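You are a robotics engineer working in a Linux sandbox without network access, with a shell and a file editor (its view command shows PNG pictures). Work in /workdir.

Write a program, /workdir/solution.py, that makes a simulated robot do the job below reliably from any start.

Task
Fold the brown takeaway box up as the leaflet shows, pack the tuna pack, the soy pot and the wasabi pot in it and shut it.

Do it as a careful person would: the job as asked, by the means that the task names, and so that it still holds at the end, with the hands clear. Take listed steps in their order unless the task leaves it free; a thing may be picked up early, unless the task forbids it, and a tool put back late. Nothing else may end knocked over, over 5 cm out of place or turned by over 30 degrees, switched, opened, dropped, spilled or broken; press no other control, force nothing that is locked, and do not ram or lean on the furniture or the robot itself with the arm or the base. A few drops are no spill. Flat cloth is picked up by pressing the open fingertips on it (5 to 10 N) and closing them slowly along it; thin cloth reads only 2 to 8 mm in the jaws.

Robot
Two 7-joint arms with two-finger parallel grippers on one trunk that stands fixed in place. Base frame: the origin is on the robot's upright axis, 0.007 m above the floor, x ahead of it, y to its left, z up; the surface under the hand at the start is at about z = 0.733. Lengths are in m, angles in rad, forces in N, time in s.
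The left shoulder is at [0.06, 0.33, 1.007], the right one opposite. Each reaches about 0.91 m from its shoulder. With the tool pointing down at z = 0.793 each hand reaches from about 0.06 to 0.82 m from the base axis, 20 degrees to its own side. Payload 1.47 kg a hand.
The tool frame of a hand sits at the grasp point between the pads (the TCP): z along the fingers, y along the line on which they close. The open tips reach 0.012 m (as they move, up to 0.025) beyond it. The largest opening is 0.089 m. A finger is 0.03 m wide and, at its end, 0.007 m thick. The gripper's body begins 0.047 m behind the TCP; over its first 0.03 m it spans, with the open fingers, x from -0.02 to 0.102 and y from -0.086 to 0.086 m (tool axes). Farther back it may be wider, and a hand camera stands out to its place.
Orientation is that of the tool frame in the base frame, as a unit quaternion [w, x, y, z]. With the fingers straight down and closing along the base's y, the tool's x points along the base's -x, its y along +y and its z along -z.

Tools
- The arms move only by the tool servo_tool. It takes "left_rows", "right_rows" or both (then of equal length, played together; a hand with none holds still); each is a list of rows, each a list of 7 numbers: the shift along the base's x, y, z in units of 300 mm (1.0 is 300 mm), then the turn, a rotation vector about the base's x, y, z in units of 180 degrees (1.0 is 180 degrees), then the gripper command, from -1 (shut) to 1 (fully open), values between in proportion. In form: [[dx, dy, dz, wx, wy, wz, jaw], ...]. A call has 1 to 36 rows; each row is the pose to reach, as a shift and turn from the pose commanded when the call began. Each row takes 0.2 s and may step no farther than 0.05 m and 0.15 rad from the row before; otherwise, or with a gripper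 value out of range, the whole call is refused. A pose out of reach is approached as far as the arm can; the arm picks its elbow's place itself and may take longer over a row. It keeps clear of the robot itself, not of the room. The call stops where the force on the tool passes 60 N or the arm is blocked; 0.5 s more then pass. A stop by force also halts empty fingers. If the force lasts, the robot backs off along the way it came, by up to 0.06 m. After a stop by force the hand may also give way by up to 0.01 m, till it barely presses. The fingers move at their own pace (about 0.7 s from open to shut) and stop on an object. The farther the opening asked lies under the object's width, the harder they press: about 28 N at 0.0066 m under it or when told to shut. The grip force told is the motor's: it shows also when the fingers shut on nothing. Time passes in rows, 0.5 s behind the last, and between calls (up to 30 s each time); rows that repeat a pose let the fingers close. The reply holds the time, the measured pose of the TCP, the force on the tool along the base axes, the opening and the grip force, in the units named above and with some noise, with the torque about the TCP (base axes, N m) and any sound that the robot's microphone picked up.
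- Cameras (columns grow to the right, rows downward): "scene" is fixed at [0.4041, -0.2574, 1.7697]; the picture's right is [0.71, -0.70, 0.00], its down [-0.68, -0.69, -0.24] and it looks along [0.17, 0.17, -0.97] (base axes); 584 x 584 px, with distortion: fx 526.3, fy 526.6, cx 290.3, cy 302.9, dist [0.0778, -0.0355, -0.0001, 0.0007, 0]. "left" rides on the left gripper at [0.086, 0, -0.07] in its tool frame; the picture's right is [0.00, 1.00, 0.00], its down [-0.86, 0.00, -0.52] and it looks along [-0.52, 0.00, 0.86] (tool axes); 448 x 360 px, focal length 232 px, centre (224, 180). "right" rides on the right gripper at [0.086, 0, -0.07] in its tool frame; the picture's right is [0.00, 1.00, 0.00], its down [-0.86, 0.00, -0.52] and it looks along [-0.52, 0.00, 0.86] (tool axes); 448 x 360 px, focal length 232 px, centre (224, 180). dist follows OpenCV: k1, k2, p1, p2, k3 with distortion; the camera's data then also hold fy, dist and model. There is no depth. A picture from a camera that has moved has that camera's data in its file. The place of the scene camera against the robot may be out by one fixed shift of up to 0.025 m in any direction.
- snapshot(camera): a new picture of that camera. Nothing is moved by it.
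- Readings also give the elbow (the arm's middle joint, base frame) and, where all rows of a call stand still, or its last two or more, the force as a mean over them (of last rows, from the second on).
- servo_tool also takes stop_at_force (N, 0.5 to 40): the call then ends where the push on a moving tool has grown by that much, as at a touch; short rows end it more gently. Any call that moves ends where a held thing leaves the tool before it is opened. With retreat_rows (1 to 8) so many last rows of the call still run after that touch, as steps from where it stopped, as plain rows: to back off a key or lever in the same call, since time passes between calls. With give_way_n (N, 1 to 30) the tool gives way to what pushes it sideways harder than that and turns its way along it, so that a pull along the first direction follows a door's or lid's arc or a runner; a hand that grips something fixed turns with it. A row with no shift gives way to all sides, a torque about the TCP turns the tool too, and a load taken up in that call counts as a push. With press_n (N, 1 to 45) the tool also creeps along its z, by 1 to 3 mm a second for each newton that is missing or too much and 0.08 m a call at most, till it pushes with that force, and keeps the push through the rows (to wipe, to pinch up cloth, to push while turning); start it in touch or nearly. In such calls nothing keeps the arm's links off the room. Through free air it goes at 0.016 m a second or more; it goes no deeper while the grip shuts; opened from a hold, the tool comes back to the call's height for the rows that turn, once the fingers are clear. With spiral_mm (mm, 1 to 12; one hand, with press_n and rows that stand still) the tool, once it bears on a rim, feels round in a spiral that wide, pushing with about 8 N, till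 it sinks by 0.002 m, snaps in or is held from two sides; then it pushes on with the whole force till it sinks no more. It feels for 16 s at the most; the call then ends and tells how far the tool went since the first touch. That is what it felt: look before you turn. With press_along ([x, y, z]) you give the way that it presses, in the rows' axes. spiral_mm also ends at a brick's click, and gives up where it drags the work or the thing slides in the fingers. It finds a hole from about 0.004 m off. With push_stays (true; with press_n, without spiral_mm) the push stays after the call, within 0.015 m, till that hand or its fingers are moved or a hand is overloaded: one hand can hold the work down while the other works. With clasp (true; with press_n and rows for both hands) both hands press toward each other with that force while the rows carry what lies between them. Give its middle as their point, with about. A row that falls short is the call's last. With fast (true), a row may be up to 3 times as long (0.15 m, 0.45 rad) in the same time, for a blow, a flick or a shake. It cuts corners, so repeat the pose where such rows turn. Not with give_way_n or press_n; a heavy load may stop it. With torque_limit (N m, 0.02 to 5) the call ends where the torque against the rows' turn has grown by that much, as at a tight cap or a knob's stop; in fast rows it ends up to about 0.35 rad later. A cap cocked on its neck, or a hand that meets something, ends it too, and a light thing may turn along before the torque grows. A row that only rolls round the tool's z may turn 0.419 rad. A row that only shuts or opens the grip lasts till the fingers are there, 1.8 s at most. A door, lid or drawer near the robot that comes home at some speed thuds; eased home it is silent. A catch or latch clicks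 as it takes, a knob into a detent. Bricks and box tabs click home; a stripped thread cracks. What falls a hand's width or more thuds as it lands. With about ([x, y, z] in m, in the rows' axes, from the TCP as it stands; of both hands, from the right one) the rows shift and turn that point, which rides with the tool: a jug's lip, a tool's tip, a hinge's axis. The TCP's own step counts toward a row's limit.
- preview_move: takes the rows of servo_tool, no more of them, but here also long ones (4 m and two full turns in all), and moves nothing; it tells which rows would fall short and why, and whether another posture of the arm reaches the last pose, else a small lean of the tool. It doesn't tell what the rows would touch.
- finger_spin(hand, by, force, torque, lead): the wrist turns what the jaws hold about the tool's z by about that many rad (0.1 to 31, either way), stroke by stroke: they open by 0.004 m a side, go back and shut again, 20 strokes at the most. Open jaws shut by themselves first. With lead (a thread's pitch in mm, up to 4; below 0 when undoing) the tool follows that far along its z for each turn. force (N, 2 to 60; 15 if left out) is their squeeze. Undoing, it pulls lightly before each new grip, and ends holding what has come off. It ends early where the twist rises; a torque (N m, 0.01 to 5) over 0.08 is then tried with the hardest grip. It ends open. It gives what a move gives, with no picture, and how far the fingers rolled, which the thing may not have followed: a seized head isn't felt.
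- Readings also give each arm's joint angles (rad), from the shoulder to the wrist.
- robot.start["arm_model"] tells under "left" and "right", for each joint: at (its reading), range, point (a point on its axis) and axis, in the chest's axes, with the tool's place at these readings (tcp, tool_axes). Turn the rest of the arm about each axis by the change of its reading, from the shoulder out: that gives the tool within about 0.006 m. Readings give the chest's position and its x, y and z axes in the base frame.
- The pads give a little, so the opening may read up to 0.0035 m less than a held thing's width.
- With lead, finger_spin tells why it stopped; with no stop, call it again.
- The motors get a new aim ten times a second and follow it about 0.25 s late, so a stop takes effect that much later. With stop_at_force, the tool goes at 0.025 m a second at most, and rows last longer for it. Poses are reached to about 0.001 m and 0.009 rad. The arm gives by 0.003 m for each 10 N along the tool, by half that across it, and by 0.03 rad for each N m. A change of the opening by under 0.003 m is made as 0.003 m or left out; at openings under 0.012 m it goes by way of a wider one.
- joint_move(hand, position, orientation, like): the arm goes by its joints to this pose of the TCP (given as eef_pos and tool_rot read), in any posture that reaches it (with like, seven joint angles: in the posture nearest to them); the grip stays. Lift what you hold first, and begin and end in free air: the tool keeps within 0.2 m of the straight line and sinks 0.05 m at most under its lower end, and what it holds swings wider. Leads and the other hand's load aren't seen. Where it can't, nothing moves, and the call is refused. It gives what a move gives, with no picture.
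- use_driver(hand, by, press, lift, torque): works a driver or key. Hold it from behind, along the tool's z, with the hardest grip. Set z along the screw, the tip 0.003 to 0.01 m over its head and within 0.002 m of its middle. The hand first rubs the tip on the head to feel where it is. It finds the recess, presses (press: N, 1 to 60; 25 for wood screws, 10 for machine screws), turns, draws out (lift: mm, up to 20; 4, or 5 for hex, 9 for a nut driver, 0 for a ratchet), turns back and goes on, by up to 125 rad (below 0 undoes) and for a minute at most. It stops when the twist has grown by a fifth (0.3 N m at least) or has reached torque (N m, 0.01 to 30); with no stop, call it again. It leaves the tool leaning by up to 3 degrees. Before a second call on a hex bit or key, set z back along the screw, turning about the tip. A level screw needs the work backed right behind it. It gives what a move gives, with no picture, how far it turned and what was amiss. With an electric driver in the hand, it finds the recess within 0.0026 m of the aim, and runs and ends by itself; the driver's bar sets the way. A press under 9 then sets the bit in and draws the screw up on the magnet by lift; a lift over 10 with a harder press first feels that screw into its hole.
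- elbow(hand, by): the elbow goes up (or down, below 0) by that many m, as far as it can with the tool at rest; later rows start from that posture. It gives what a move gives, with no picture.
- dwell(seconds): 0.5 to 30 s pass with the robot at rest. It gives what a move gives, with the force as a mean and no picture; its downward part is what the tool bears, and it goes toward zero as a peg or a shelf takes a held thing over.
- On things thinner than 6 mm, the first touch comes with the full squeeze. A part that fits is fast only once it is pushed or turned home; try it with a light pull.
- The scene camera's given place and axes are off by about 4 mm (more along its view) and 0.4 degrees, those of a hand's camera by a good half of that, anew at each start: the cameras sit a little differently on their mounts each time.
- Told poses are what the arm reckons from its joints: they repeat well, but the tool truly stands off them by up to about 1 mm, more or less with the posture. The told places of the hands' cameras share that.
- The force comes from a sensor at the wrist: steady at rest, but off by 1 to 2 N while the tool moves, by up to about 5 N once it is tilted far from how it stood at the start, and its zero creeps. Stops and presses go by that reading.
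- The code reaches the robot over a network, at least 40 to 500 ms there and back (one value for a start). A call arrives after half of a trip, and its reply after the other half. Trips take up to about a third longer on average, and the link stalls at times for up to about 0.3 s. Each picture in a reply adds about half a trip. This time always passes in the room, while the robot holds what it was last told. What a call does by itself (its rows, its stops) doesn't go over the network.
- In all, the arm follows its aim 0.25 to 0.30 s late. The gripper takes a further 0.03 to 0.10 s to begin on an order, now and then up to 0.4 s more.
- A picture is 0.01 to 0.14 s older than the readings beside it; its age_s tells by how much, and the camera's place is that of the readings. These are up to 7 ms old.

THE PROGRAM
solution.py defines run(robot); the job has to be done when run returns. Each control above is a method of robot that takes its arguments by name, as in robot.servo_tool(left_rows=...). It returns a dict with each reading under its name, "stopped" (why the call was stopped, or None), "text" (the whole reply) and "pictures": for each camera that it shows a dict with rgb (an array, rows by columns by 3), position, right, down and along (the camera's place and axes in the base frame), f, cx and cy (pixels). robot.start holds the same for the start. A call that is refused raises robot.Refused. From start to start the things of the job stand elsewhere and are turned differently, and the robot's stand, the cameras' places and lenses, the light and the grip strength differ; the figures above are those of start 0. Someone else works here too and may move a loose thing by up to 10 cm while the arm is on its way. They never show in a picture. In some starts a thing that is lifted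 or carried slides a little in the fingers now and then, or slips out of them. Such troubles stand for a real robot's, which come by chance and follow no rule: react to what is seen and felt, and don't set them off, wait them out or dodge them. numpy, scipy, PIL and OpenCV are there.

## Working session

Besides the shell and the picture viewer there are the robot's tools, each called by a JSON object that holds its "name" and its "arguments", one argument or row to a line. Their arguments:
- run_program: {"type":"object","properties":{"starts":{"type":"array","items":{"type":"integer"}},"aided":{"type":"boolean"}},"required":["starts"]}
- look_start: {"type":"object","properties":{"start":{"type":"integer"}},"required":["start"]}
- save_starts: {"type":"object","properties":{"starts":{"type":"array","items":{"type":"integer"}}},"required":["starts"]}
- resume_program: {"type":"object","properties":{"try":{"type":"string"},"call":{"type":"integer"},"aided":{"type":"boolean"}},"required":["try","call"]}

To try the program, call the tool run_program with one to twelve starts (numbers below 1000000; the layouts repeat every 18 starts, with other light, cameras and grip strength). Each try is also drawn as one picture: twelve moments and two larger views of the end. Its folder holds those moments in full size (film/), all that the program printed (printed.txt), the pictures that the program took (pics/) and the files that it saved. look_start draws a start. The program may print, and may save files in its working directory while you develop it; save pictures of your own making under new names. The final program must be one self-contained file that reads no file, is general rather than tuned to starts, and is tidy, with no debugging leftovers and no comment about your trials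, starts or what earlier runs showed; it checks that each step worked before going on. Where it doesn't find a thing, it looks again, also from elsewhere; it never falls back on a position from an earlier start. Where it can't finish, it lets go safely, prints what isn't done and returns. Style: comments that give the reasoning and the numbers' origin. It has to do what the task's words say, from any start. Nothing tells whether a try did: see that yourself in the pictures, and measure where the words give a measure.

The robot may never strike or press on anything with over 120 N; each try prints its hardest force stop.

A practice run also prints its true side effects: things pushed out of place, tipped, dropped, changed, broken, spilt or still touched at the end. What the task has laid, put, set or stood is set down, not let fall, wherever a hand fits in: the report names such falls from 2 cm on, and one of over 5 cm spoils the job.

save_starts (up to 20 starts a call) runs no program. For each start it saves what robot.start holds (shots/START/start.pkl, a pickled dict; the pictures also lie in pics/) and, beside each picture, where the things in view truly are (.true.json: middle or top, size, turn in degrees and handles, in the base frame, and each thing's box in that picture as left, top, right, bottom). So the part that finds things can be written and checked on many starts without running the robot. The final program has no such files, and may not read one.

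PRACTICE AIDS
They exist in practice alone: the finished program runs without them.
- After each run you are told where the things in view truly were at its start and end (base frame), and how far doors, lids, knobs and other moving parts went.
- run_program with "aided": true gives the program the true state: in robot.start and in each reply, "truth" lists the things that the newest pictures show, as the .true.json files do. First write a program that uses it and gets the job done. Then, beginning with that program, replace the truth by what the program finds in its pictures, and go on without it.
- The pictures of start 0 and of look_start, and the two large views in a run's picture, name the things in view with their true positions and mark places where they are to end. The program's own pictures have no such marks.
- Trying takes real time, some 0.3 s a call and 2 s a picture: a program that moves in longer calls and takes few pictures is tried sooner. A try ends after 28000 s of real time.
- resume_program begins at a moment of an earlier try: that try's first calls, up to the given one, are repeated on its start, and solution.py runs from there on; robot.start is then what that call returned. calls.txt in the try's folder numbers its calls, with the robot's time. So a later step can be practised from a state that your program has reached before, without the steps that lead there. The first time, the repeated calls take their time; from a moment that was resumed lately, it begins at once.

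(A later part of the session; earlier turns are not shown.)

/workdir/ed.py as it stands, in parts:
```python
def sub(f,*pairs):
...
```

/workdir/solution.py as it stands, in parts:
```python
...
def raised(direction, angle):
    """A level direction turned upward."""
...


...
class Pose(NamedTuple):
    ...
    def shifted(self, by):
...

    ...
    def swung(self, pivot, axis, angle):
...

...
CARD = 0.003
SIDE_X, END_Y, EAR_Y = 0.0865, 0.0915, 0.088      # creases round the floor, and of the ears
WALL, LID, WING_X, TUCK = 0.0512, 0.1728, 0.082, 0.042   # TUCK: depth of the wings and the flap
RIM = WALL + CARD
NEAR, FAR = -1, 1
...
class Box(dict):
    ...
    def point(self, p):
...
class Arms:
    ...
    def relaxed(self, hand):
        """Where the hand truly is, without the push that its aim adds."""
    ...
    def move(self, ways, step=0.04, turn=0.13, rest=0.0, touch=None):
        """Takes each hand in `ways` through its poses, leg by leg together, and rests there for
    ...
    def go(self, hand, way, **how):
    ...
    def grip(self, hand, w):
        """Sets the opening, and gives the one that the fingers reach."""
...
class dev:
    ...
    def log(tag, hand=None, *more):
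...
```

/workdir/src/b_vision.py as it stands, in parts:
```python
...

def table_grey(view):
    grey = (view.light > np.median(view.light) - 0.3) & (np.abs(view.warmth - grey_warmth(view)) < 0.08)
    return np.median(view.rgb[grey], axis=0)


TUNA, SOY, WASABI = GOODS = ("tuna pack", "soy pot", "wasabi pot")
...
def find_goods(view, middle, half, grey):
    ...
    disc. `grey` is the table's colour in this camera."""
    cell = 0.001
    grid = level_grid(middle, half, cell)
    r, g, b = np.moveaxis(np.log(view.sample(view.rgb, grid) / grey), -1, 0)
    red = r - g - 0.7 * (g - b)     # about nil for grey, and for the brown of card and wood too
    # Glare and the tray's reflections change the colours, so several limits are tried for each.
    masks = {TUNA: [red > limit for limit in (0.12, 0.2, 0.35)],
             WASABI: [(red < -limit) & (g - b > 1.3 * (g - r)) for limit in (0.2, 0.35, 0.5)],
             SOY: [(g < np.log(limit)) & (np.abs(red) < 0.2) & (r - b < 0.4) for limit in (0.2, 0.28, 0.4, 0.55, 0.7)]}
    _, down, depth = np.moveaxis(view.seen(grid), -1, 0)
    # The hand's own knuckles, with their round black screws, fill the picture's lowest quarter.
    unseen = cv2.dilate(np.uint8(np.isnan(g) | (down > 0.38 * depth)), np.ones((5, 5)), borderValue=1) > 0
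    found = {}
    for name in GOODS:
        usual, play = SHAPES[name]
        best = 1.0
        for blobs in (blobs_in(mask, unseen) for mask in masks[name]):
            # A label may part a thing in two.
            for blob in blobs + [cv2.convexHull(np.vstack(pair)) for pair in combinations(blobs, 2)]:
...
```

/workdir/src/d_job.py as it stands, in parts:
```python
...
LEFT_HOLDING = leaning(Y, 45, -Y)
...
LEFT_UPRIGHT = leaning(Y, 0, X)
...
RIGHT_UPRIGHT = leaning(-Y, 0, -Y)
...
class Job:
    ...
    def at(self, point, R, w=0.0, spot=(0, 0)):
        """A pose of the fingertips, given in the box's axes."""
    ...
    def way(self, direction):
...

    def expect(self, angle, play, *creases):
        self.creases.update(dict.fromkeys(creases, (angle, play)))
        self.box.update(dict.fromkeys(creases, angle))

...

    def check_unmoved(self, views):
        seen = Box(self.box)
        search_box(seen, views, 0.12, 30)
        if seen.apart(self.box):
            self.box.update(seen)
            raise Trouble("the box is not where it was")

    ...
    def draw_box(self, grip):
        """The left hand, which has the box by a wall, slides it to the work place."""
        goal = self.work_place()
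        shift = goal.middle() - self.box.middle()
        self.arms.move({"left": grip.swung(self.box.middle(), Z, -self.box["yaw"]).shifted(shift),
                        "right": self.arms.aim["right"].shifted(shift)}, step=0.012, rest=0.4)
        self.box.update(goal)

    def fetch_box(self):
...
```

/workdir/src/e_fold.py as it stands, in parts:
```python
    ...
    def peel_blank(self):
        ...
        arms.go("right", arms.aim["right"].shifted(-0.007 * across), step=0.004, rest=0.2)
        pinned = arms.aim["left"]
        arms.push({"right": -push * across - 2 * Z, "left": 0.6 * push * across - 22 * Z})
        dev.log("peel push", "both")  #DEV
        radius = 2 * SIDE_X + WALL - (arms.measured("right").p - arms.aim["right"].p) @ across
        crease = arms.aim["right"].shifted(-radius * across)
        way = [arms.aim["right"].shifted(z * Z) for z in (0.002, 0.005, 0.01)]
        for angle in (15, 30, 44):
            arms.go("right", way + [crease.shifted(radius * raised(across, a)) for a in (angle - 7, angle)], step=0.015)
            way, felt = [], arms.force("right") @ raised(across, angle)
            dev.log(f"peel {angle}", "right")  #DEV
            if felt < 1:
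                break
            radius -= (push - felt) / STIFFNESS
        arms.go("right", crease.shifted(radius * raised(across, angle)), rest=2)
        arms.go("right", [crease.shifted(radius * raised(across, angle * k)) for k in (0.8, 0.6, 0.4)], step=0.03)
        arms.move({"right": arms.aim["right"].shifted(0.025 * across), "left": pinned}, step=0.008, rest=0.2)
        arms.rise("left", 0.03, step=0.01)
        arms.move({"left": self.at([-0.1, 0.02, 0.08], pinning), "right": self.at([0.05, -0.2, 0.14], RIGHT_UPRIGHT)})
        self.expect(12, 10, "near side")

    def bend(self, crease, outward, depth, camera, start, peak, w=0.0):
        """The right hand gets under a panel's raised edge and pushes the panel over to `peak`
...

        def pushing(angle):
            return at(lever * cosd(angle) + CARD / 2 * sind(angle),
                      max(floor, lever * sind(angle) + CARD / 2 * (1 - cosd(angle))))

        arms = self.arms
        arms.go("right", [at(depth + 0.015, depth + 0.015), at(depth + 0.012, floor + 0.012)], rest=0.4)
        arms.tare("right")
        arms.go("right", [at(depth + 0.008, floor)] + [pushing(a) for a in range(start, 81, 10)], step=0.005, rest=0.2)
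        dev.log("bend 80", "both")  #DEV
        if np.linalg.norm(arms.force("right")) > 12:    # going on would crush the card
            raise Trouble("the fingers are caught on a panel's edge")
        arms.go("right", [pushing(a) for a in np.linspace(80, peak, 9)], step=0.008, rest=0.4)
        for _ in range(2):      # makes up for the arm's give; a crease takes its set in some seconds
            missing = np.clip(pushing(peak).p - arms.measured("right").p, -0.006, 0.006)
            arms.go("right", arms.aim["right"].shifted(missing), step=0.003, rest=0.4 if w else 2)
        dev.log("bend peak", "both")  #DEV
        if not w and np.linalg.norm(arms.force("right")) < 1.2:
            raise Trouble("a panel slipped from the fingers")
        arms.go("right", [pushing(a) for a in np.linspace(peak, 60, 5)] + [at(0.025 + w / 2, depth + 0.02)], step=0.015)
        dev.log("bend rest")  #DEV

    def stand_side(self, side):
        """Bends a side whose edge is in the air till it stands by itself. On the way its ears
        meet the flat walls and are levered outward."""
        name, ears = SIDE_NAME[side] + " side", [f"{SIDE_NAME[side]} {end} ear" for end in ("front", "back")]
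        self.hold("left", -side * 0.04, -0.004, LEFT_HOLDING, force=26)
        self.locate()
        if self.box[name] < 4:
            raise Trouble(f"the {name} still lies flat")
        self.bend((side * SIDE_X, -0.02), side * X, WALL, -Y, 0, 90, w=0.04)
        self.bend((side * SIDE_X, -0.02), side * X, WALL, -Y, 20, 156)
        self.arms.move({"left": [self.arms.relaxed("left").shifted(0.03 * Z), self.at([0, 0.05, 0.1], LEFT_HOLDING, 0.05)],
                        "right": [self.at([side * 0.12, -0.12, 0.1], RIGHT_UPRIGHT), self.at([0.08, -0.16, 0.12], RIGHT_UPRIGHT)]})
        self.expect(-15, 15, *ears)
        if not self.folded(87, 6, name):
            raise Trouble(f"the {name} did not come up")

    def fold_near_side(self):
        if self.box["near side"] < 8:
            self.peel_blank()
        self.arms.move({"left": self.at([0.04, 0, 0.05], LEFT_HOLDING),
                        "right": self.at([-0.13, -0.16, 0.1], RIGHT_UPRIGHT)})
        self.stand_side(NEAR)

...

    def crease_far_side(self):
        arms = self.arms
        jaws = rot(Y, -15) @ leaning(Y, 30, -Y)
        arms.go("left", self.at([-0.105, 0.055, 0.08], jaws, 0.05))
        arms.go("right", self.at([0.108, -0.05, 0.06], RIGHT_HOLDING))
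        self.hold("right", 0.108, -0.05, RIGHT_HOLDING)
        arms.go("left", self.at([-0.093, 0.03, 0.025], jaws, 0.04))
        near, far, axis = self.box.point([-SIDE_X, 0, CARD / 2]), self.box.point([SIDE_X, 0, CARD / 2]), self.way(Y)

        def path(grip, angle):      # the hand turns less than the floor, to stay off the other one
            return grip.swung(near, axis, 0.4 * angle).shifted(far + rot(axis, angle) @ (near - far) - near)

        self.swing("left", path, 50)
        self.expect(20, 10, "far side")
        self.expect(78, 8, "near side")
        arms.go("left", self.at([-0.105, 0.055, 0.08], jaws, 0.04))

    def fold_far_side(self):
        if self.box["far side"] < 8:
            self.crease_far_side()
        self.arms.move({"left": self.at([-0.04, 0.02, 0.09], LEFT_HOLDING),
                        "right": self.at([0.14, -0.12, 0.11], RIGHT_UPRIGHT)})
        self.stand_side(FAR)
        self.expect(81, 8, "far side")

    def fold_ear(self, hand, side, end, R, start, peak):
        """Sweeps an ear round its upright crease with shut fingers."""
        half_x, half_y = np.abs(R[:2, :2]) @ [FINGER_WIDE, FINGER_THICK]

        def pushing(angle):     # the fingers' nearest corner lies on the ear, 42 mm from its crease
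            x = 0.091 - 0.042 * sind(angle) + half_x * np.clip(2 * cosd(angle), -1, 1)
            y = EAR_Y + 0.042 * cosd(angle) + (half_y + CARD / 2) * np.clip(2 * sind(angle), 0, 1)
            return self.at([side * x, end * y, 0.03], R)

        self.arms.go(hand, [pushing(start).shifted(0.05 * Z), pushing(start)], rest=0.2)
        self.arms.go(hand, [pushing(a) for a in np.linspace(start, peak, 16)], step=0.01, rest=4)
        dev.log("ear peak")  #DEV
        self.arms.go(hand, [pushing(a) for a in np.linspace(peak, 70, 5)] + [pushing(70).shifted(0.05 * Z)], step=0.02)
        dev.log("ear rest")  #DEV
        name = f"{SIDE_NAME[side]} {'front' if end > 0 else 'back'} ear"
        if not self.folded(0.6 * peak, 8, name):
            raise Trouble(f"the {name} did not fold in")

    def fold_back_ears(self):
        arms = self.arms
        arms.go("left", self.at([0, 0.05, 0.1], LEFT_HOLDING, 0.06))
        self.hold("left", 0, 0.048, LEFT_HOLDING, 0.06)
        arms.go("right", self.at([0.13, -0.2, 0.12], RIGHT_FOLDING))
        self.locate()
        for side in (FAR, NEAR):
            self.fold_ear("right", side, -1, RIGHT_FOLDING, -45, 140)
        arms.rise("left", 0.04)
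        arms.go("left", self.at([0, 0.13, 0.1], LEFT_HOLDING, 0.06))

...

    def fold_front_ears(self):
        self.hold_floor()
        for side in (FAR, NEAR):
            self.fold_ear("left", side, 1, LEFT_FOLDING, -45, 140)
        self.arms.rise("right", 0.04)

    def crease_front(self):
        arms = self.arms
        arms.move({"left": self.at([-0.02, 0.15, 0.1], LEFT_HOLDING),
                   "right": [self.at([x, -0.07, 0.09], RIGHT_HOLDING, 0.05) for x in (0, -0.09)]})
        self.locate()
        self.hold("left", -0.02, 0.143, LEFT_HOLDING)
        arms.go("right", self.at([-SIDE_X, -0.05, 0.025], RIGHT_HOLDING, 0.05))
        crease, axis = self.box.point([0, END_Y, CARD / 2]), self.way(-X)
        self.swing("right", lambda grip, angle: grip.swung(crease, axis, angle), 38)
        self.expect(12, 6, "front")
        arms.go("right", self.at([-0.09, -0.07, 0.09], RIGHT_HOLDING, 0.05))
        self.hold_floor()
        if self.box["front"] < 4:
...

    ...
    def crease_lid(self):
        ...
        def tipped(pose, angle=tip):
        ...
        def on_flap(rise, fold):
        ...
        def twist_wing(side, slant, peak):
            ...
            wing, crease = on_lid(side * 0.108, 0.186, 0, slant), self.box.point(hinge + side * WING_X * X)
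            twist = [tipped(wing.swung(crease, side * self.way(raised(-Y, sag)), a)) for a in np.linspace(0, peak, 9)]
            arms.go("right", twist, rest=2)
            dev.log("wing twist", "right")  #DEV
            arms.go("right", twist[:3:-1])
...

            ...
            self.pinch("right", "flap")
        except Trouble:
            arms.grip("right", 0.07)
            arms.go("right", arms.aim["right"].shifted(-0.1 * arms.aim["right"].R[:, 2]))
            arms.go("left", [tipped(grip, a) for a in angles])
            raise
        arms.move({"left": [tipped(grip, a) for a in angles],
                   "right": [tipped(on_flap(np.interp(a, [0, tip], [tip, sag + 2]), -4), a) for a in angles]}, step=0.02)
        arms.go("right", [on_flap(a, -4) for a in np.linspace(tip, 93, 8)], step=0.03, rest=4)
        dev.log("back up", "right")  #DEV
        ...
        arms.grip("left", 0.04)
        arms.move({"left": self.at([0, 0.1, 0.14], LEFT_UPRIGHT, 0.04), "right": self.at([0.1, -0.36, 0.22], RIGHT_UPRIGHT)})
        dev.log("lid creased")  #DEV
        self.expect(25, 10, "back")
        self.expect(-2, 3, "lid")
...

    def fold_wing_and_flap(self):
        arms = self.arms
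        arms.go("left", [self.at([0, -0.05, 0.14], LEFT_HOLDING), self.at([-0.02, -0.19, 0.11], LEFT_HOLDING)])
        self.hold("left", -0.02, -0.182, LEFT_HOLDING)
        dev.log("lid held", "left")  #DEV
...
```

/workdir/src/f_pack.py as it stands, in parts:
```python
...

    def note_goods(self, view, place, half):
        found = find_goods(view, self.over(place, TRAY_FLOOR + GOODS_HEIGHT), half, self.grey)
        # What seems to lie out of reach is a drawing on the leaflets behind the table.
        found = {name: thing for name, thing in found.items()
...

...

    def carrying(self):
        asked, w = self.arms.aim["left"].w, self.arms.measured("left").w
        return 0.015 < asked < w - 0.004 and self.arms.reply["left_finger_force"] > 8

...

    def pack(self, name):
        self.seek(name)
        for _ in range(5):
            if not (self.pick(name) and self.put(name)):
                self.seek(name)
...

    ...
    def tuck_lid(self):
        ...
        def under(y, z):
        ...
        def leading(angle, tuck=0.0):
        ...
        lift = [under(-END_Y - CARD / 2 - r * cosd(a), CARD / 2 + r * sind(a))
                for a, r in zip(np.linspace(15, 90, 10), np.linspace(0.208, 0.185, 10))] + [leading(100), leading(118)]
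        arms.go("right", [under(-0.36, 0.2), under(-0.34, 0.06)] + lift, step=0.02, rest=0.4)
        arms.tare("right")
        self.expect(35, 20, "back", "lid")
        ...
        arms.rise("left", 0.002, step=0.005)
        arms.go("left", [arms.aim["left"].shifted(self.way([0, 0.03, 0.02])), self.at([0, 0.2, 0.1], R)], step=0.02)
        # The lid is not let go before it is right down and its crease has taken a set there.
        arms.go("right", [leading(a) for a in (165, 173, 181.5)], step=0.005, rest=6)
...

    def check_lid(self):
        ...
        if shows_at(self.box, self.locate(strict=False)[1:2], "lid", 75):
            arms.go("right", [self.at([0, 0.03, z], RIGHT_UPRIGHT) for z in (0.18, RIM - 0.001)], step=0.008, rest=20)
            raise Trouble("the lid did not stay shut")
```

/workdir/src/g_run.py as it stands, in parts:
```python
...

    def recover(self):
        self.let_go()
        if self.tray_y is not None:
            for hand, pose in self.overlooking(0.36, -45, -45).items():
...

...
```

```bash
cd /workdir && cat ed.py && awk 'length > 115 {print FILENAME": "FNR": "length}' src/[a-y]*.py | grep -v z_dev
```

```text
def sub(f,*pairs):
    f='/workdir/src/'+f; s=open(f).read()
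    for a,b in zip(pairs[::2],pairs[1::2]):
        assert s.count(a)==1,(s.count(a),a)
        s=s.replace(a,b)
    open(f,'w').write(s)
src/b_vision.py: 231: 119
src/e_fold.py: 33: 120
src/e_fold.py: 43: 118
src/e_fold.py: 64: 119
src/e_fold.py: 75: 120
src/e_fold.py: 88: 123
src/e_fold.py: 89: 131
src/e_fold.py: 121: 116
src/e_fold.py: 151: 119
src/e_fold.py: 331: 118
src/e_fold.py: 352: 121
src/e_fold.py: 363: 125
src/f_pack.py: 135: 119
src/f_pack.py: 150: 116
src/f_pack.py: 163: 118
```

View /workdir/start0/pics/000_scene.png

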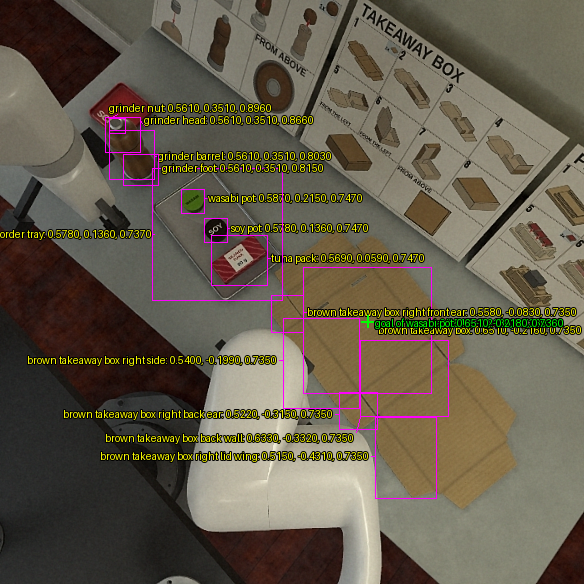

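```bash
cd /workdir && cat > /tmp/tidy.py <<'EOF'
from ed import sub
sub('b_vision.py',
'''             SOY: [(g < np.log(limit)) & (np.abs(red) < 0.2) & (r - b < 0.4) for limit in (0.2, 0.28, 0.4, 0.55, 0.7)]}
''','''             SOY: [(g < np.log(limit)) & (np.abs(red) < 0.2) & (r - b < 0.4)
                   for limit in (0.2, 0.28, 0.4, 0.55, 0.7)]}
''',
'''def table_grey(view):
''','''def table_grey(view):
    """The table's colour in this picture, against which other colours are judged."""
''')
sub('e_fold.py',
'''            arms.go("right", way + [crease.shifted(radius * raised(across, a)) for a in (angle - 7, angle)], step=0.015)
''','''            way += [crease.shifted(radius * raised(across, a)) for a in (angle - 7, angle)]
            arms.go("right", way, step=0.015)
''',
'''            if felt < 1:
                break
''','''            if felt < 1:        # the edge has slipped off the pad
                break
''',
'''        arms.move({"left": self.at([-0.1, 0.02, 0.08], pinning), "right": self.at([0.05, -0.2, 0.14], RIGHT_UPRIGHT)})
''','''        arms.move({"left": self.at([-0.1, 0.02, 0.08], pinning),
                   "right": self.at([0.05, -0.2, 0.14], RIGHT_UPRIGHT)})
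''',
'''        arms.go("right", [at(depth + 0.008, floor)] + [pushing(a) for a in range(start, 81, 10)], step=0.005, rest=0.2)
''','''        way = [at(depth + 0.008, floor)] + [pushing(a) for a in range(start, 81, 10)]
        arms.go("right", way, step=0.005, rest=0.2)
''',
'''        arms.go("right", [pushing(a) for a in np.linspace(peak, 60, 5)] + [at(0.025 + w / 2, depth + 0.02)], step=0.015)
''','''        way = [pushing(a) for a in np.linspace(peak, 60, 5)] + [at(0.025 + w / 2, depth + 0.02)]
        arms.go("right", way, step=0.015)
''',
'''        self.bend((side * SIDE_X, -0.02), side * X, WALL, -Y, 0, 90, w=0.04)
''','''        # Only a pad is sharp enough to get under a low edge; only shut fingers are stiff enough to go on.
        self.bend((side * SIDE_X, -0.02), side * X, WALL, -Y, 0, 90, w=0.04)
''',
'''        self.arms.move({"left": [self.arms.relaxed("left").shifted(0.03 * Z), self.at([0, 0.05, 0.1], LEFT_HOLDING, 0.05)],
                        "right": [self.at([side * 0.12, -0.12, 0.1], RIGHT_UPRIGHT), self.at([0.08, -0.16, 0.12], RIGHT_UPRIGHT)]})
''','''        self.arms.move({
            "left": [self.arms.relaxed("left").shifted(0.03 * Z), self.at([0, 0.05, 0.1], LEFT_HOLDING, 0.05)],
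            "right": [self.at(p, RIGHT_UPRIGHT) for p in ([side * 0.12, -0.12, 0.1], [0.08, -0.16, 0.12])]})
''',
'''    def fold_near_side(self):
''','''    def fold_near_side(self):
        """The first fold; once this side stands, the jaws have a hold on the blank."""
''',
'''    def crease_far_side(self):
''','''    def crease_far_side(self):
        """The right hand pins the far side while the left one swings the floor up against it."""
''',
'''        near, far, axis = self.box.point([-SIDE_X, 0, CARD / 2]), self.box.point([SIDE_X, 0, CARD / 2]), self.way(Y)
''','''        near, far = (self.box.point([side * SIDE_X, 0, CARD / 2]) for side in (NEAR, FAR))
        axis = self.way(Y)
''',
'''    def fold_far_side(self):
''','''    def fold_far_side(self):
        """Stands the far side up, after creasing it if its edge is too low for a pad to get under."""
''',
'''        self.arms.go(hand, [pushing(a) for a in np.linspace(peak, 70, 5)] + [pushing(70).shifted(0.05 * Z)], step=0.02)
''','''        way = [pushing(a) for a in np.linspace(peak, 70, 5)]
        self.arms.go(hand, way + [way[-1].shifted(0.05 * Z)], step=0.02)
''',
'''    def fold_back_ears(self):
''','''    def fold_back_ears(self):
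        """The left hand pins the floor, with open jaws so that it cannot turn; the right one folds."""
''',
'''    def fold_front_ears(self):
''','''    def fold_front_ears(self):
        """As for the back ears, with the hands' parts exchanged."""
''',
'''    def crease_front(self):
''','''    def crease_front(self):
        """The left hand pins the front wall while the right one swings the floor up against it."""
''',
'''            twist = [tipped(wing.swung(crease, side * self.way(raised(-Y, sag)), a)) for a in np.linspace(0, peak, 9)]
''','''            axis = side * self.way(raised(-Y, sag))
            twist = [tipped(wing.swung(crease, axis, a)) for a in np.linspace(0, peak, 9)]
''',
'''        arms.move({"left": [tipped(grip, a) for a in angles],
                   "right": [tipped(on_flap(np.interp(a, [0, tip], [tip, sag + 2]), -4), a) for a in angles]}, step=0.02)
''','''        # The box is set down again while the lid stays in the air, held by its flap.
        flap = [tipped(on_flap(np.interp(a, [0, tip], [tip, sag + 2]), -4), a) for a in angles]
        arms.move({"left": [tipped(grip, a) for a in angles], "right": flap}, step=0.02)
''',
'''        arms.move({"left": self.at([0, 0.1, 0.14], LEFT_UPRIGHT, 0.04), "right": self.at([0.1, -0.36, 0.22], RIGHT_UPRIGHT)})
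''','''        arms.move({"left": self.at([0, 0.1, 0.14], LEFT_UPRIGHT, 0.04),
                   "right": self.at([0.1, -0.36, 0.22], RIGHT_UPRIGHT)})
''',
'''        except Trouble:
            arms.grip("right", 0.07)
''','''        except Trouble:     # the tipped box must not be let go in the air
            arms.grip("right", 0.07)
''',
'''    def fold_wing_and_flap(self):
''','''    def fold_wing_and_flap(self):
        """With the lid pinned to the table, the far wing and the flap are bent till they rest a few
        degrees past square, so that they pass inside the rim unaided when the lid comes down."""
''')
sub('f_pack.py',
'''    def note_goods(self, view, place, half):
''','''    def note_goods(self, view, place, half):
        """Remembers and gives the goods that a view shows round a place."""
''',
'''    def carrying(self):
''','''    def carrying(self):
        """Whether something as wide as one of the goods keeps the left jaws from closing."""
''',
'''    def pack(self, name):
''','''    def pack(self, name):
        """Puts one of the goods on its spot and looks at it there. After a miss, a slip or a poor
        landing it is taken up again from wherever it lies."""
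''',
'''                for a, r in zip(np.linspace(15, 90, 10), np.linspace(0.208, 0.185, 10))] + [leading(100), leading(118)]
''','''                for a, r in zip(np.linspace(15, 90, 10), np.linspace(0.208, 0.185, 10))]
        lift += [leading(100), leading(118)]
''',
'''        arms.go("left", [arms.aim["left"].shifted(self.way([0, 0.03, 0.02])), self.at([0, 0.2, 0.1], R)], step=0.02)
''','''        off_wall = arms.aim["left"].shifted(self.way([0, 0.03, 0.02]))
        arms.go("left", [off_wall, self.at([0, 0.2, 0.1], R)], step=0.02)
''',
'''            arms.go("right", [self.at([0, 0.03, z], RIGHT_UPRIGHT) for z in (0.18, RIM - 0.001)], step=0.008, rest=20)
''','''            way = [self.at([0, 0.03, z], RIGHT_UPRIGHT) for z in (0.18, RIM - 0.001)]
            arms.go("right", way, step=0.008, rest=20)
''')
sub('d_job.py',
'''    def check_unmoved(self, views):
''','''    def check_unmoved(self, views):
        """A quick look whether someone has moved the blank while the arms were on their way."""
''',
'''    def expect(self, angle, play, *creases):
''','''    def expect(self, angle, play, *creases):
        """Notes where creases should rest now, for the next look to start from."""
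''')
sub('g_run.py',
'''    def recover(self):
''','''    def recover(self):
        """Stands back, finds the box anew and brings it to the work place if it has strayed."""
''')
EOF
PYTHONPATH=. python3 /tmp/tidy.py && ./mk final && awk 'length > 115 {print FNR": "length}' solution.py; grep -n "dev\b" solution.py; wc -l solution.py; cat t_dry.py | head -60
```

```text
1454 solution.py
# dry run: records the poses of all steps, for reach checks
import pickle,sys,glob,collections
src=''.join(open(f).read() for f in sorted(glob.glob('src/[a-y]*.py')))
exec(''.join(l for l in src.splitlines(True) if not l.rstrip().endswith('#DEV')))
np.set_printoptions(precision=3,suppress=True,linewidth=200)
WR=within_reach
if __name__=='__main__': within_reach=lambda h,p:p
LAY=pickle.load(open('lay.pkl','rb'))
SH={'left':np.array([0.06,0.33,1.007]),'right':np.array([0.06,-0.33,1.007])}
def stretch_(h,P):
    d=P.p-P.R[:,2]*0.247-SH[h]; a=d@P.R[:,2]; r=np.sqrt(d@d-a*a); return np.hypot(a,r-0.076)
class FA(Arms):
    def __init__(s):
        s.aim={h:Pose(np.array([0.42,y,1.04]),frame(-Z,-X),0.088) for h,y in zip(HANDS,(.17,-.2))}; s.told=dict(s.aim); s.clicks=2; s.rec=[]; s.F={h:np.zeros(3) for h in HANDS}; s.step=''; s.held={}
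    def measured(s,h): return s.aim[h].opened(max(s.aim[h].w,s.held.get(h,0)))
    def force(s,h): return s.F[h]+[1.3,0,1.3]
    def tare(s,h): pass
    def play(s,rows,touch):
        f=sys._getframe(); chain=[]
        while f:
            if isinstance(f.f_locals.get('self'),Job): chain.append(f'{f.f_code.co_name}:{f.f_lineno-f.f_code.co_firstlineno}')
            f=f.f_back
        for r in rows:
            for h in HANDS:
                if np.linalg.norm(r[h].p-s.aim[h].p)>1e-6: s.rec.append((s.step,chain[0],h,r[h])); s.F[h]=np.zeros(3)
                if r[h].w>0: s.held[h]=0
            s.aim=dict(r)
        s.told=dict(s.aim); return len(rows),''
    def push(s,F): s.F.update({h:-f for h,f in F.items()})
    def touch_down(s,h,pose,above=0.015): s.go(h,[pose.shifted(above*Z),pose]); return 0
    def press(s,h,pose,force=20,above=0.015): s.go(h,[pose.shifted(above*Z),pose.shifted(-force/1400*Z),pose]); s.F[h]=force*Z
    def unwind(s,h,pose): s.aim[h]=s.told[h]=pose; s.rec.append((s.step,'unwind',h,pose))
    def squeeze(s,h,f): pass
class FJ(Job):
    def __init__(s,L):
        global Arms
        A=Arms; Arms=lambda r:FA(); Job.__init__(s,None); Arms=A
        s.box.update({k:L[k] for k in ('x','y','z','yaw')}); s.front=L['front']; s.tray_y=L['tray_y']; s.L=L
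        s.goods={k:Thing(np.array(t['centre']),rot(Z,t['yaw'])@X,*t['size'][:2]) for k,t in L['T'].items() if k in GOODS}
        if hasattr(s,'note_tray'): s.note_tray()
    def look(s,c): return []
    def check_unmoved(s,v): pass
    def locate(s,strict=True): s.box.update({n:a for n,(a,_) in s.creases.items()})
    def folded(s,a,p,n): s.expect(a,p,n); s.locate(); return True
    def pinch(s,h,n,thick=CARD): s.arms.grip(h,0); s.arms.held[h]=thick; return s.arms.aim[h]
    def calibrate(self):
        for stand in ((0.3, -45, 0), (0.2, 10, 60), (0.2, -100, -90)): self.arms.move(self.overlooking(*stand))
    def note_goods(s,*a): return s.goods
    def carrying(s): return True
    def goods_(self):
        self.look=lambda c:[0]
        for n in GOODS: self.seek(n); self.pick(n); self.put(n); self.goods[n]=self.goods[n]._replace(middle=self.box.point([*SPOTS[n],0])); self.look_for(n,self.box.middle(),.1)
    def check_(self): pass
STEPS=[x for x in re.findall(r'job\.(\w+)',src[src.index('    plan = {'):src.index('    for number, steps')])[1:]]
STEPS=[{'pack':'goods_','check_lid':'check_'}.get(x,x) for x in STEPS]
def dry(L):
    j=FJ(L); j.places={}
    for st in STEPS: j.arms.step=st; getattr(j,st)(); j.places[st]=(j.box['x'],j.box['y'],j.box['yaw'])
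    return j
if __name__=='__main__':
```

```bash
cd /workdir && python3 t_dry.py 0.66 2>&1 | tail -8; ./mk end && tail -4 solution.py
```

```text
10 [ 0.5   -0.234  0.   ] [ 0.465 -0.145  0.   ] min 0.153
11 [ 0.545 -0.226  0.   ] [ 0.514 -0.145  0.   ] min 0.197
12 [ 0.5   -0.145  0.   ] [ 0.465 -0.145  0.   ] min 0.186
13 [ 0.527 -0.223  0.   ] [ 0.497 -0.145  0.   ] min 0.181
14 [ 0.5   -0.145  0.   ] [ 0.465 -0.145  0.   ] min 0.186
15 [ 0.5   -0.228  0.   ] [ 0.465 -0.145  0.   ] min 0.154
16 [ 0.5   -0.145  0.   ] [ 0.465 -0.145  0.   ] min 0.186
17 [ 0.508 -0.229  0.   ] [ 0.498 -0.145  0.   ] min 0.161
        return dev.on
STATE=None
FIRST=None
LAST='end'
```

{"name": "run_program", "arguments": {
  "starts": [108,111,113,115,117,127,1000,1001,2002,3003]
}}

```text
start 108: the program ran to its end; ended at 739 s after 376 calls; force stops 0; side effects: none; picture: runs/065_start108/film.png
truly, at the start (base frame, m): brown takeaway box middle [0.651, -0.216, 0.735], turned 171.0 degrees; tuna pack middle [0.569, 0.059, 0.747], turned -7.0 degrees; brown takeaway box inside top [0.651, -0.218, 0.736], turned 171.0 degrees; soy pot middle [0.578, 0.136, 0.747], turned -7.0 degrees; wasabi pot middle [0.587, 0.215, 0.747], turned -7.0 degrees; brown takeaway box right back ear middle [0.522, -0.315, 0.735], turned to 0.1 degrees (shut 90.0, open 0.0); brown takeaway box right side middle [0.54, -0.199, 0.735], turned to 0.0 degrees (shut 90.0, open 0.0); brown takeaway box back wall middle [0.633, -0.332, 0.735], turned to 0.0 degrees (shut 90.0, open 0.0); brown takeaway box right lid wing middle [0.515, -0.431, 0.735], turned to 0.0 degrees (shut 90.0, open 0.0); grinder nut middle [0.561, 0.351, 0.896], turned -85.0 degrees; grinder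 head middle [0.561, 0.351, 0.866], turned -85.0 degrees; brown takeaway box lid middle [0.616, -0.443, 0.735], turned to -0.0 degrees (shut 90.0, open 0.0); brown takeaway box right front ear middle [0.558, -0.083, 0.735], turned to -0.0 degrees (shut 90.0, open 0.0); brown takeaway box left back ear middle [0.744, -0.349, 0.735], turned to 0.1 degrees (shut 90.0, open 0.0); grinder barrel middle [0.561, 0.351, 0.803], turned -85.0 degrees; order tray middle [0.578, 0.136, 0.737], turned -7.0 degrees
truly, at the end (base frame, m): brown takeaway box middle [0.473, -0.139, 0.735], turned 180.0 degrees; brown takeaway box wall top middle [0.473, -0.05, 0.785], turned to 94.9 degrees (shut 90.0, open 0.0); brown takeaway box front wall middle [0.473, -0.047, 0.76], turned to 89.5 degrees (shut 90.0, open 0.0); brown takeaway box inner wall middle [0.473, -0.054, 0.76], turned to 84.3 degrees (shut 90.0, open 0.0); order tray middle [0.578, 0.136, 0.737], turned -7.0 degrees; brown takeaway box back wall middle [0.472, -0.23, 0.76], turned to 90.5 degrees (shut 90.0, open 0.0); brown takeaway box left back ear middle [0.53, -0.226, 0.76], turned to 92.0 degrees (shut 90.0, open 0.0); brown takeaway box lid middle [0.473, -0.143, 0.784], turned to 90.5 degrees (shut 90.0, open 0.0); brown takeaway box left lid wing middle [0.552, -0.141, 0.764], turned to 96.5 degrees (shut 90.0, open 0.0); brown takeaway box right lid wing middle [0.39, -0.14, 0.764], turned to 87.9 degrees (shut 90.0, open 0.0); brown takeaway box right side middle [0.386, -0.138, 0.76], turned to 89.8 degrees (shut 90.0, open 0.0); brown takeaway box left side middle [0.559, -0.139, 0.76], turned to 89.8 degrees (shut 90.0, open 0.0); grinder head middle [0.561, 0.351, 0.866], turned -85.0 degrees; grinder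 nut middle [0.561, 0.351, 0.896], turned -85.0 degrees; grinder barrel middle [0.561, 0.351, 0.803], turned -85.0 degrees; grinder foot middle [0.561, 0.351, 0.815], turned -85.0 degrees
truly, parts that move: brown takeaway box right back ear turns from 90 (shut) to 0 (open) degrees: 0.1 at the start, -46.2 to 157.5 on the way, 91.6 at the end; brown takeaway box right side turns from 90 (shut) to 0 (open) degrees: 0 at the start, 0 to 151.4 on the way, 89.8 at the end; brown takeaway box back wall turns from 90 (shut) to 0 (open) degrees: 0 at the start, 0 to 90.6 on the way, 90.5 at the end; brown takeaway box right lid wing turns from 90 (shut) to 0 (open) degrees: 0 at the start, -0.4 to 103.2 on the way, 87.9 at the end; brown takeaway box lid turns from 90 (shut) to 0 (open) degrees: -0 at the start, -2.1 to 90.5 on the way, 90.5 at the end; brown takeaway box right front ear turns from 90 (shut) to 0 (open) degrees: -0 at the start, -46.3 to 140.5 on the way, 89.6 at the end; brown takeaway box left back ear turns from 90 (shut) to 0 (open) degrees: 0.1 at the start, -48.1 to 158.3 on the way, 92 at the end; brown takeaway box front wall turns from 90 (shut) to 0 (open) degrees: 0.1 at the start, -0.6 to 91.3 on the way, 89.5 at the end
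The box is folded, packed and shut.

start 111: the program ran to its end; ended at 737 s after 376 calls; force stops 0; side effects: none; picture: runs/065_start111/film.png
truly, at the start (base frame, m): brown takeaway box middle [0.624, -0.213, 0.733], turned 170.0 degrees; tuna pack middle [0.55, 0.186, 0.745], turned 154.0 degrees; brown takeaway box inside top [0.624, -0.215, 0.734], turned 170.0 degrees; soy pot middle [0.516, 0.118, 0.747], turned 154.0 degrees; wasabi pot middle [0.482, 0.047, 0.747], turned 154.0 degrees; grinder nut middle [0.486, 0.323, 0.886], turned -83.0 degrees; grinder head middle [0.486, 0.323, 0.857], turned -83.0 degrees; brown takeaway box right side middle [0.514, -0.194, 0.733], turned to -0.0 degrees (shut 90.0, open 0.0); grinder barrel middle [0.486, 0.323, 0.798], turned -83.0 degrees; brown takeaway box right back ear middle [0.494, -0.309, 0.733], turned to 0.1 degrees (shut 90.0, open 0.0); brown takeaway box right front ear middle [0.534, -0.078, 0.733], turned to 0.0 degrees (shut 90.0, open 0.0); brown takeaway box back wall middle [0.605, -0.329, 0.733], turned to 0.1 degrees (shut 90.0, open 0.0); brown takeaway box front wall middle [0.644, -0.097, 0.733], turned to 0.1 degrees (shut 90.0, open 0.0); grinder foot middle [0.486, 0.323, 0.809], turned -83.0 degrees; brown takeaway box wall top middle [0.649, -0.069, 0.733], turned to 0.0 degrees (shut 90.0, open 0.0); order tray middle [0.516, 0.118, 0.735], turned 154.0 degrees
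truly, at the end (base frame, m): brown takeaway box middle [0.468, -0.162, 0.733], turned 179.0 degrees; brown takeaway box wall top middle [0.469, -0.073, 0.784], turned to 94.6 degrees (shut 90.0, open 0.0); order tray middle [0.516, 0.118, 0.735], turned 154.0 degrees; brown takeaway box front wall middle [0.469, -0.07, 0.759], turned to 89.5 degrees (shut 90.0, open 0.0); brown takeaway box inner wall middle [0.469, -0.077, 0.758], turned to 84.6 degrees (shut 90.0, open 0.0); brown takeaway box back wall middle [0.466, -0.253, 0.759], turned to 90.5 degrees (shut 90.0, open 0.0); brown takeaway box left back ear middle [0.524, -0.25, 0.759], turned to 92.1 degrees (shut 90.0, open 0.0); brown takeaway box lid middle [0.468, -0.166, 0.782], turned to 91.0 degrees (shut 90.0, open 0.0); brown takeaway box right lid wing middle [0.385, -0.162, 0.762], turned to 87.9 degrees (shut 90.0, open 0.0); brown takeaway box left lid wing middle [0.548, -0.165, 0.762], turned to 95.8 degrees (shut 90.0, open 0.0); brown takeaway box right side middle [0.381, -0.16, 0.759], turned to 89.8 degrees (shut 90.0, open 0.0); brown takeaway box left side middle [0.554, -0.163, 0.759], turned to 89.8 degrees (shut 90.0, open 0.0); spares dish middle [0.392, 0.438, 0.737], turned -83.0 degrees; scrap dish middle [0.541, 0.456, 0.737], turned -83.0 degrees; box leaflet middle [0.898, -0.05, 0.864], turned -83.0 degrees
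truly, parts that move: brown takeaway box right side turns from 90 (shut) to 0 (open) degrees: -0 at the start, -0 to 151.3 on the way, 89.8 at the end; brown takeaway box right back ear turns from 90 (shut) to 0 (open) degrees: 0.1 at the start, -46.6 to 157.5 on the way, 91.5 at the end; brown takeaway box right front ear turns from 90 (shut) to 0 (open) degrees: 0 at the start, -46.6 to 140.3 on the way, 89.6 at the end; brown takeaway box back wall turns from 90 (shut) to 0 (open) degrees: 0.1 at the start, 0 to 90.6 on the way, 90.5 at the end; brown takeaway box front wall turns from 90 (shut) to 0 (open) degrees: 0.1 at the start, -0.6 to 91.2 on the way, 89.5 at the end; brown takeaway box wall top turns from 90 (shut) to 0 (open) degrees: 0 at the start, 0 to 97.3 on the way, 94.6 at the end; brown takeaway box inner wall turns from 90 (shut) to 0 (open) degrees: 0 at the start, 0 to 109.4 on the way, 84.6 at the end; brown takeaway box left side turns from 90 (shut) to 0 (open) degrees: -0 at the start, -0 to 151.5 on the way, 89.8 at the end
The box is folded, packed and shut.

start 113: the program ran to its end; ended at 598 s after 320 calls; force stops 0; side effects: none; picture: runs/065_start113/film.png
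truly, at the start (base frame, m): brown takeaway box middle [0.553, -0.114, 0.751], turned -152.0 degrees; tuna pack middle [0.662, 0.31, 0.763], turned 132.0 degrees; brown takeaway box inside top [0.554, -0.115, 0.753], turned -152.0 degrees; soy pot middle [0.609, 0.262, 0.763], turned 132.0 degrees; wasabi pot middle [0.554, 0.212, 0.763], turned 132.0 degrees; grinder nut middle [0.519, 0.488, 0.903], turned -83.0 degrees; grinder head middle [0.519, 0.488, 0.875], turned -83.0 degrees; brown takeaway box right side middle [0.454, -0.167, 0.751], turned to 0.0 degrees (shut 90.0, open 0.0); grinder barrel middle [0.519, 0.488, 0.816], turned -83.0 degrees; brown takeaway box right front ear middle [0.399, -0.064, 0.751], turned to -0.0 degrees (shut 90.0, open 0.0); brown takeaway box right back ear middle [0.51, -0.27, 0.751], turned to 0.1 degrees (shut 90.0, open 0.0); order tray middle [0.609, 0.262, 0.753], turned 132.0 degrees; grinder foot middle [0.519, 0.488, 0.827], turned -83.0 degrees; brown takeaway box front wall middle [0.497, -0.011, 0.751], turned to 0.1 degrees (shut 90.0, open 0.0); brown takeaway box back wall middle [0.609, -0.217, 0.751], turned to 0.0 degrees (shut 90.0, open 0.0); brown takeaway box wall top middle [0.483, 0.015, 0.751], turned to 0.0 degrees (shut 90.0, open 0.0)
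truly, at the end (base frame, m): brown takeaway box middle [0.466, -0.139, 0.751], turned -180.0 degrees; tuna pack middle [0.662, 0.31, 0.763], turned 132.0 degrees; brown takeaway box inside top [0.466, -0.141, 0.753], turned -180.0 degrees; soy pot middle [0.609, 0.262, 0.763], turned 132.0 degrees; wasabi pot middle [0.554, 0.212, 0.763], turned 132.0 degrees; brown takeaway box inner wall middle [0.466, -0.039, 0.809], turned to 63.7 degrees (shut 90.0, open 0.0); brown takeaway box wall top middle [0.466, -0.016, 0.795], turned to 38.4 degrees (shut 90.0, open 0.0); brown takeaway box right front ear middle [0.407, -0.048, 0.778], turned to 85.2 degrees (shut 90.0, open 0.0); brown takeaway box front wall middle [0.466, -0.032, 0.771], turned to 51.9 degrees (shut 90.0, open 0.0); brown takeaway box left front ear middle [0.525, -0.048, 0.778], turned to 84.9 degrees (shut 90.0, open 0.0); brown takeaway box lid middle [0.466, -0.368, 0.752], turned to -1.6 degrees (shut 90.0, open 0.0); brown takeaway box right lid wing middle [0.364, -0.372, 0.752], turned to 1.2 degrees (shut 90.0, open 0.0); brown takeaway box right back ear middle [0.406, -0.232, 0.778], turned to 80.0 degrees (shut 90.0, open 0.0); brown takeaway box lid flap middle [0.466, -0.476, 0.751], turned to 0.3 degrees (shut 90.0, open 0.0); brown takeaway box back wall middle [0.466, -0.256, 0.752], turned to 1.3 degrees (shut 90.0, open 0.0); brown takeaway box left back ear middle [0.526, -0.232, 0.778], turned to 80.1 degrees (shut 90.0, open 0.0)
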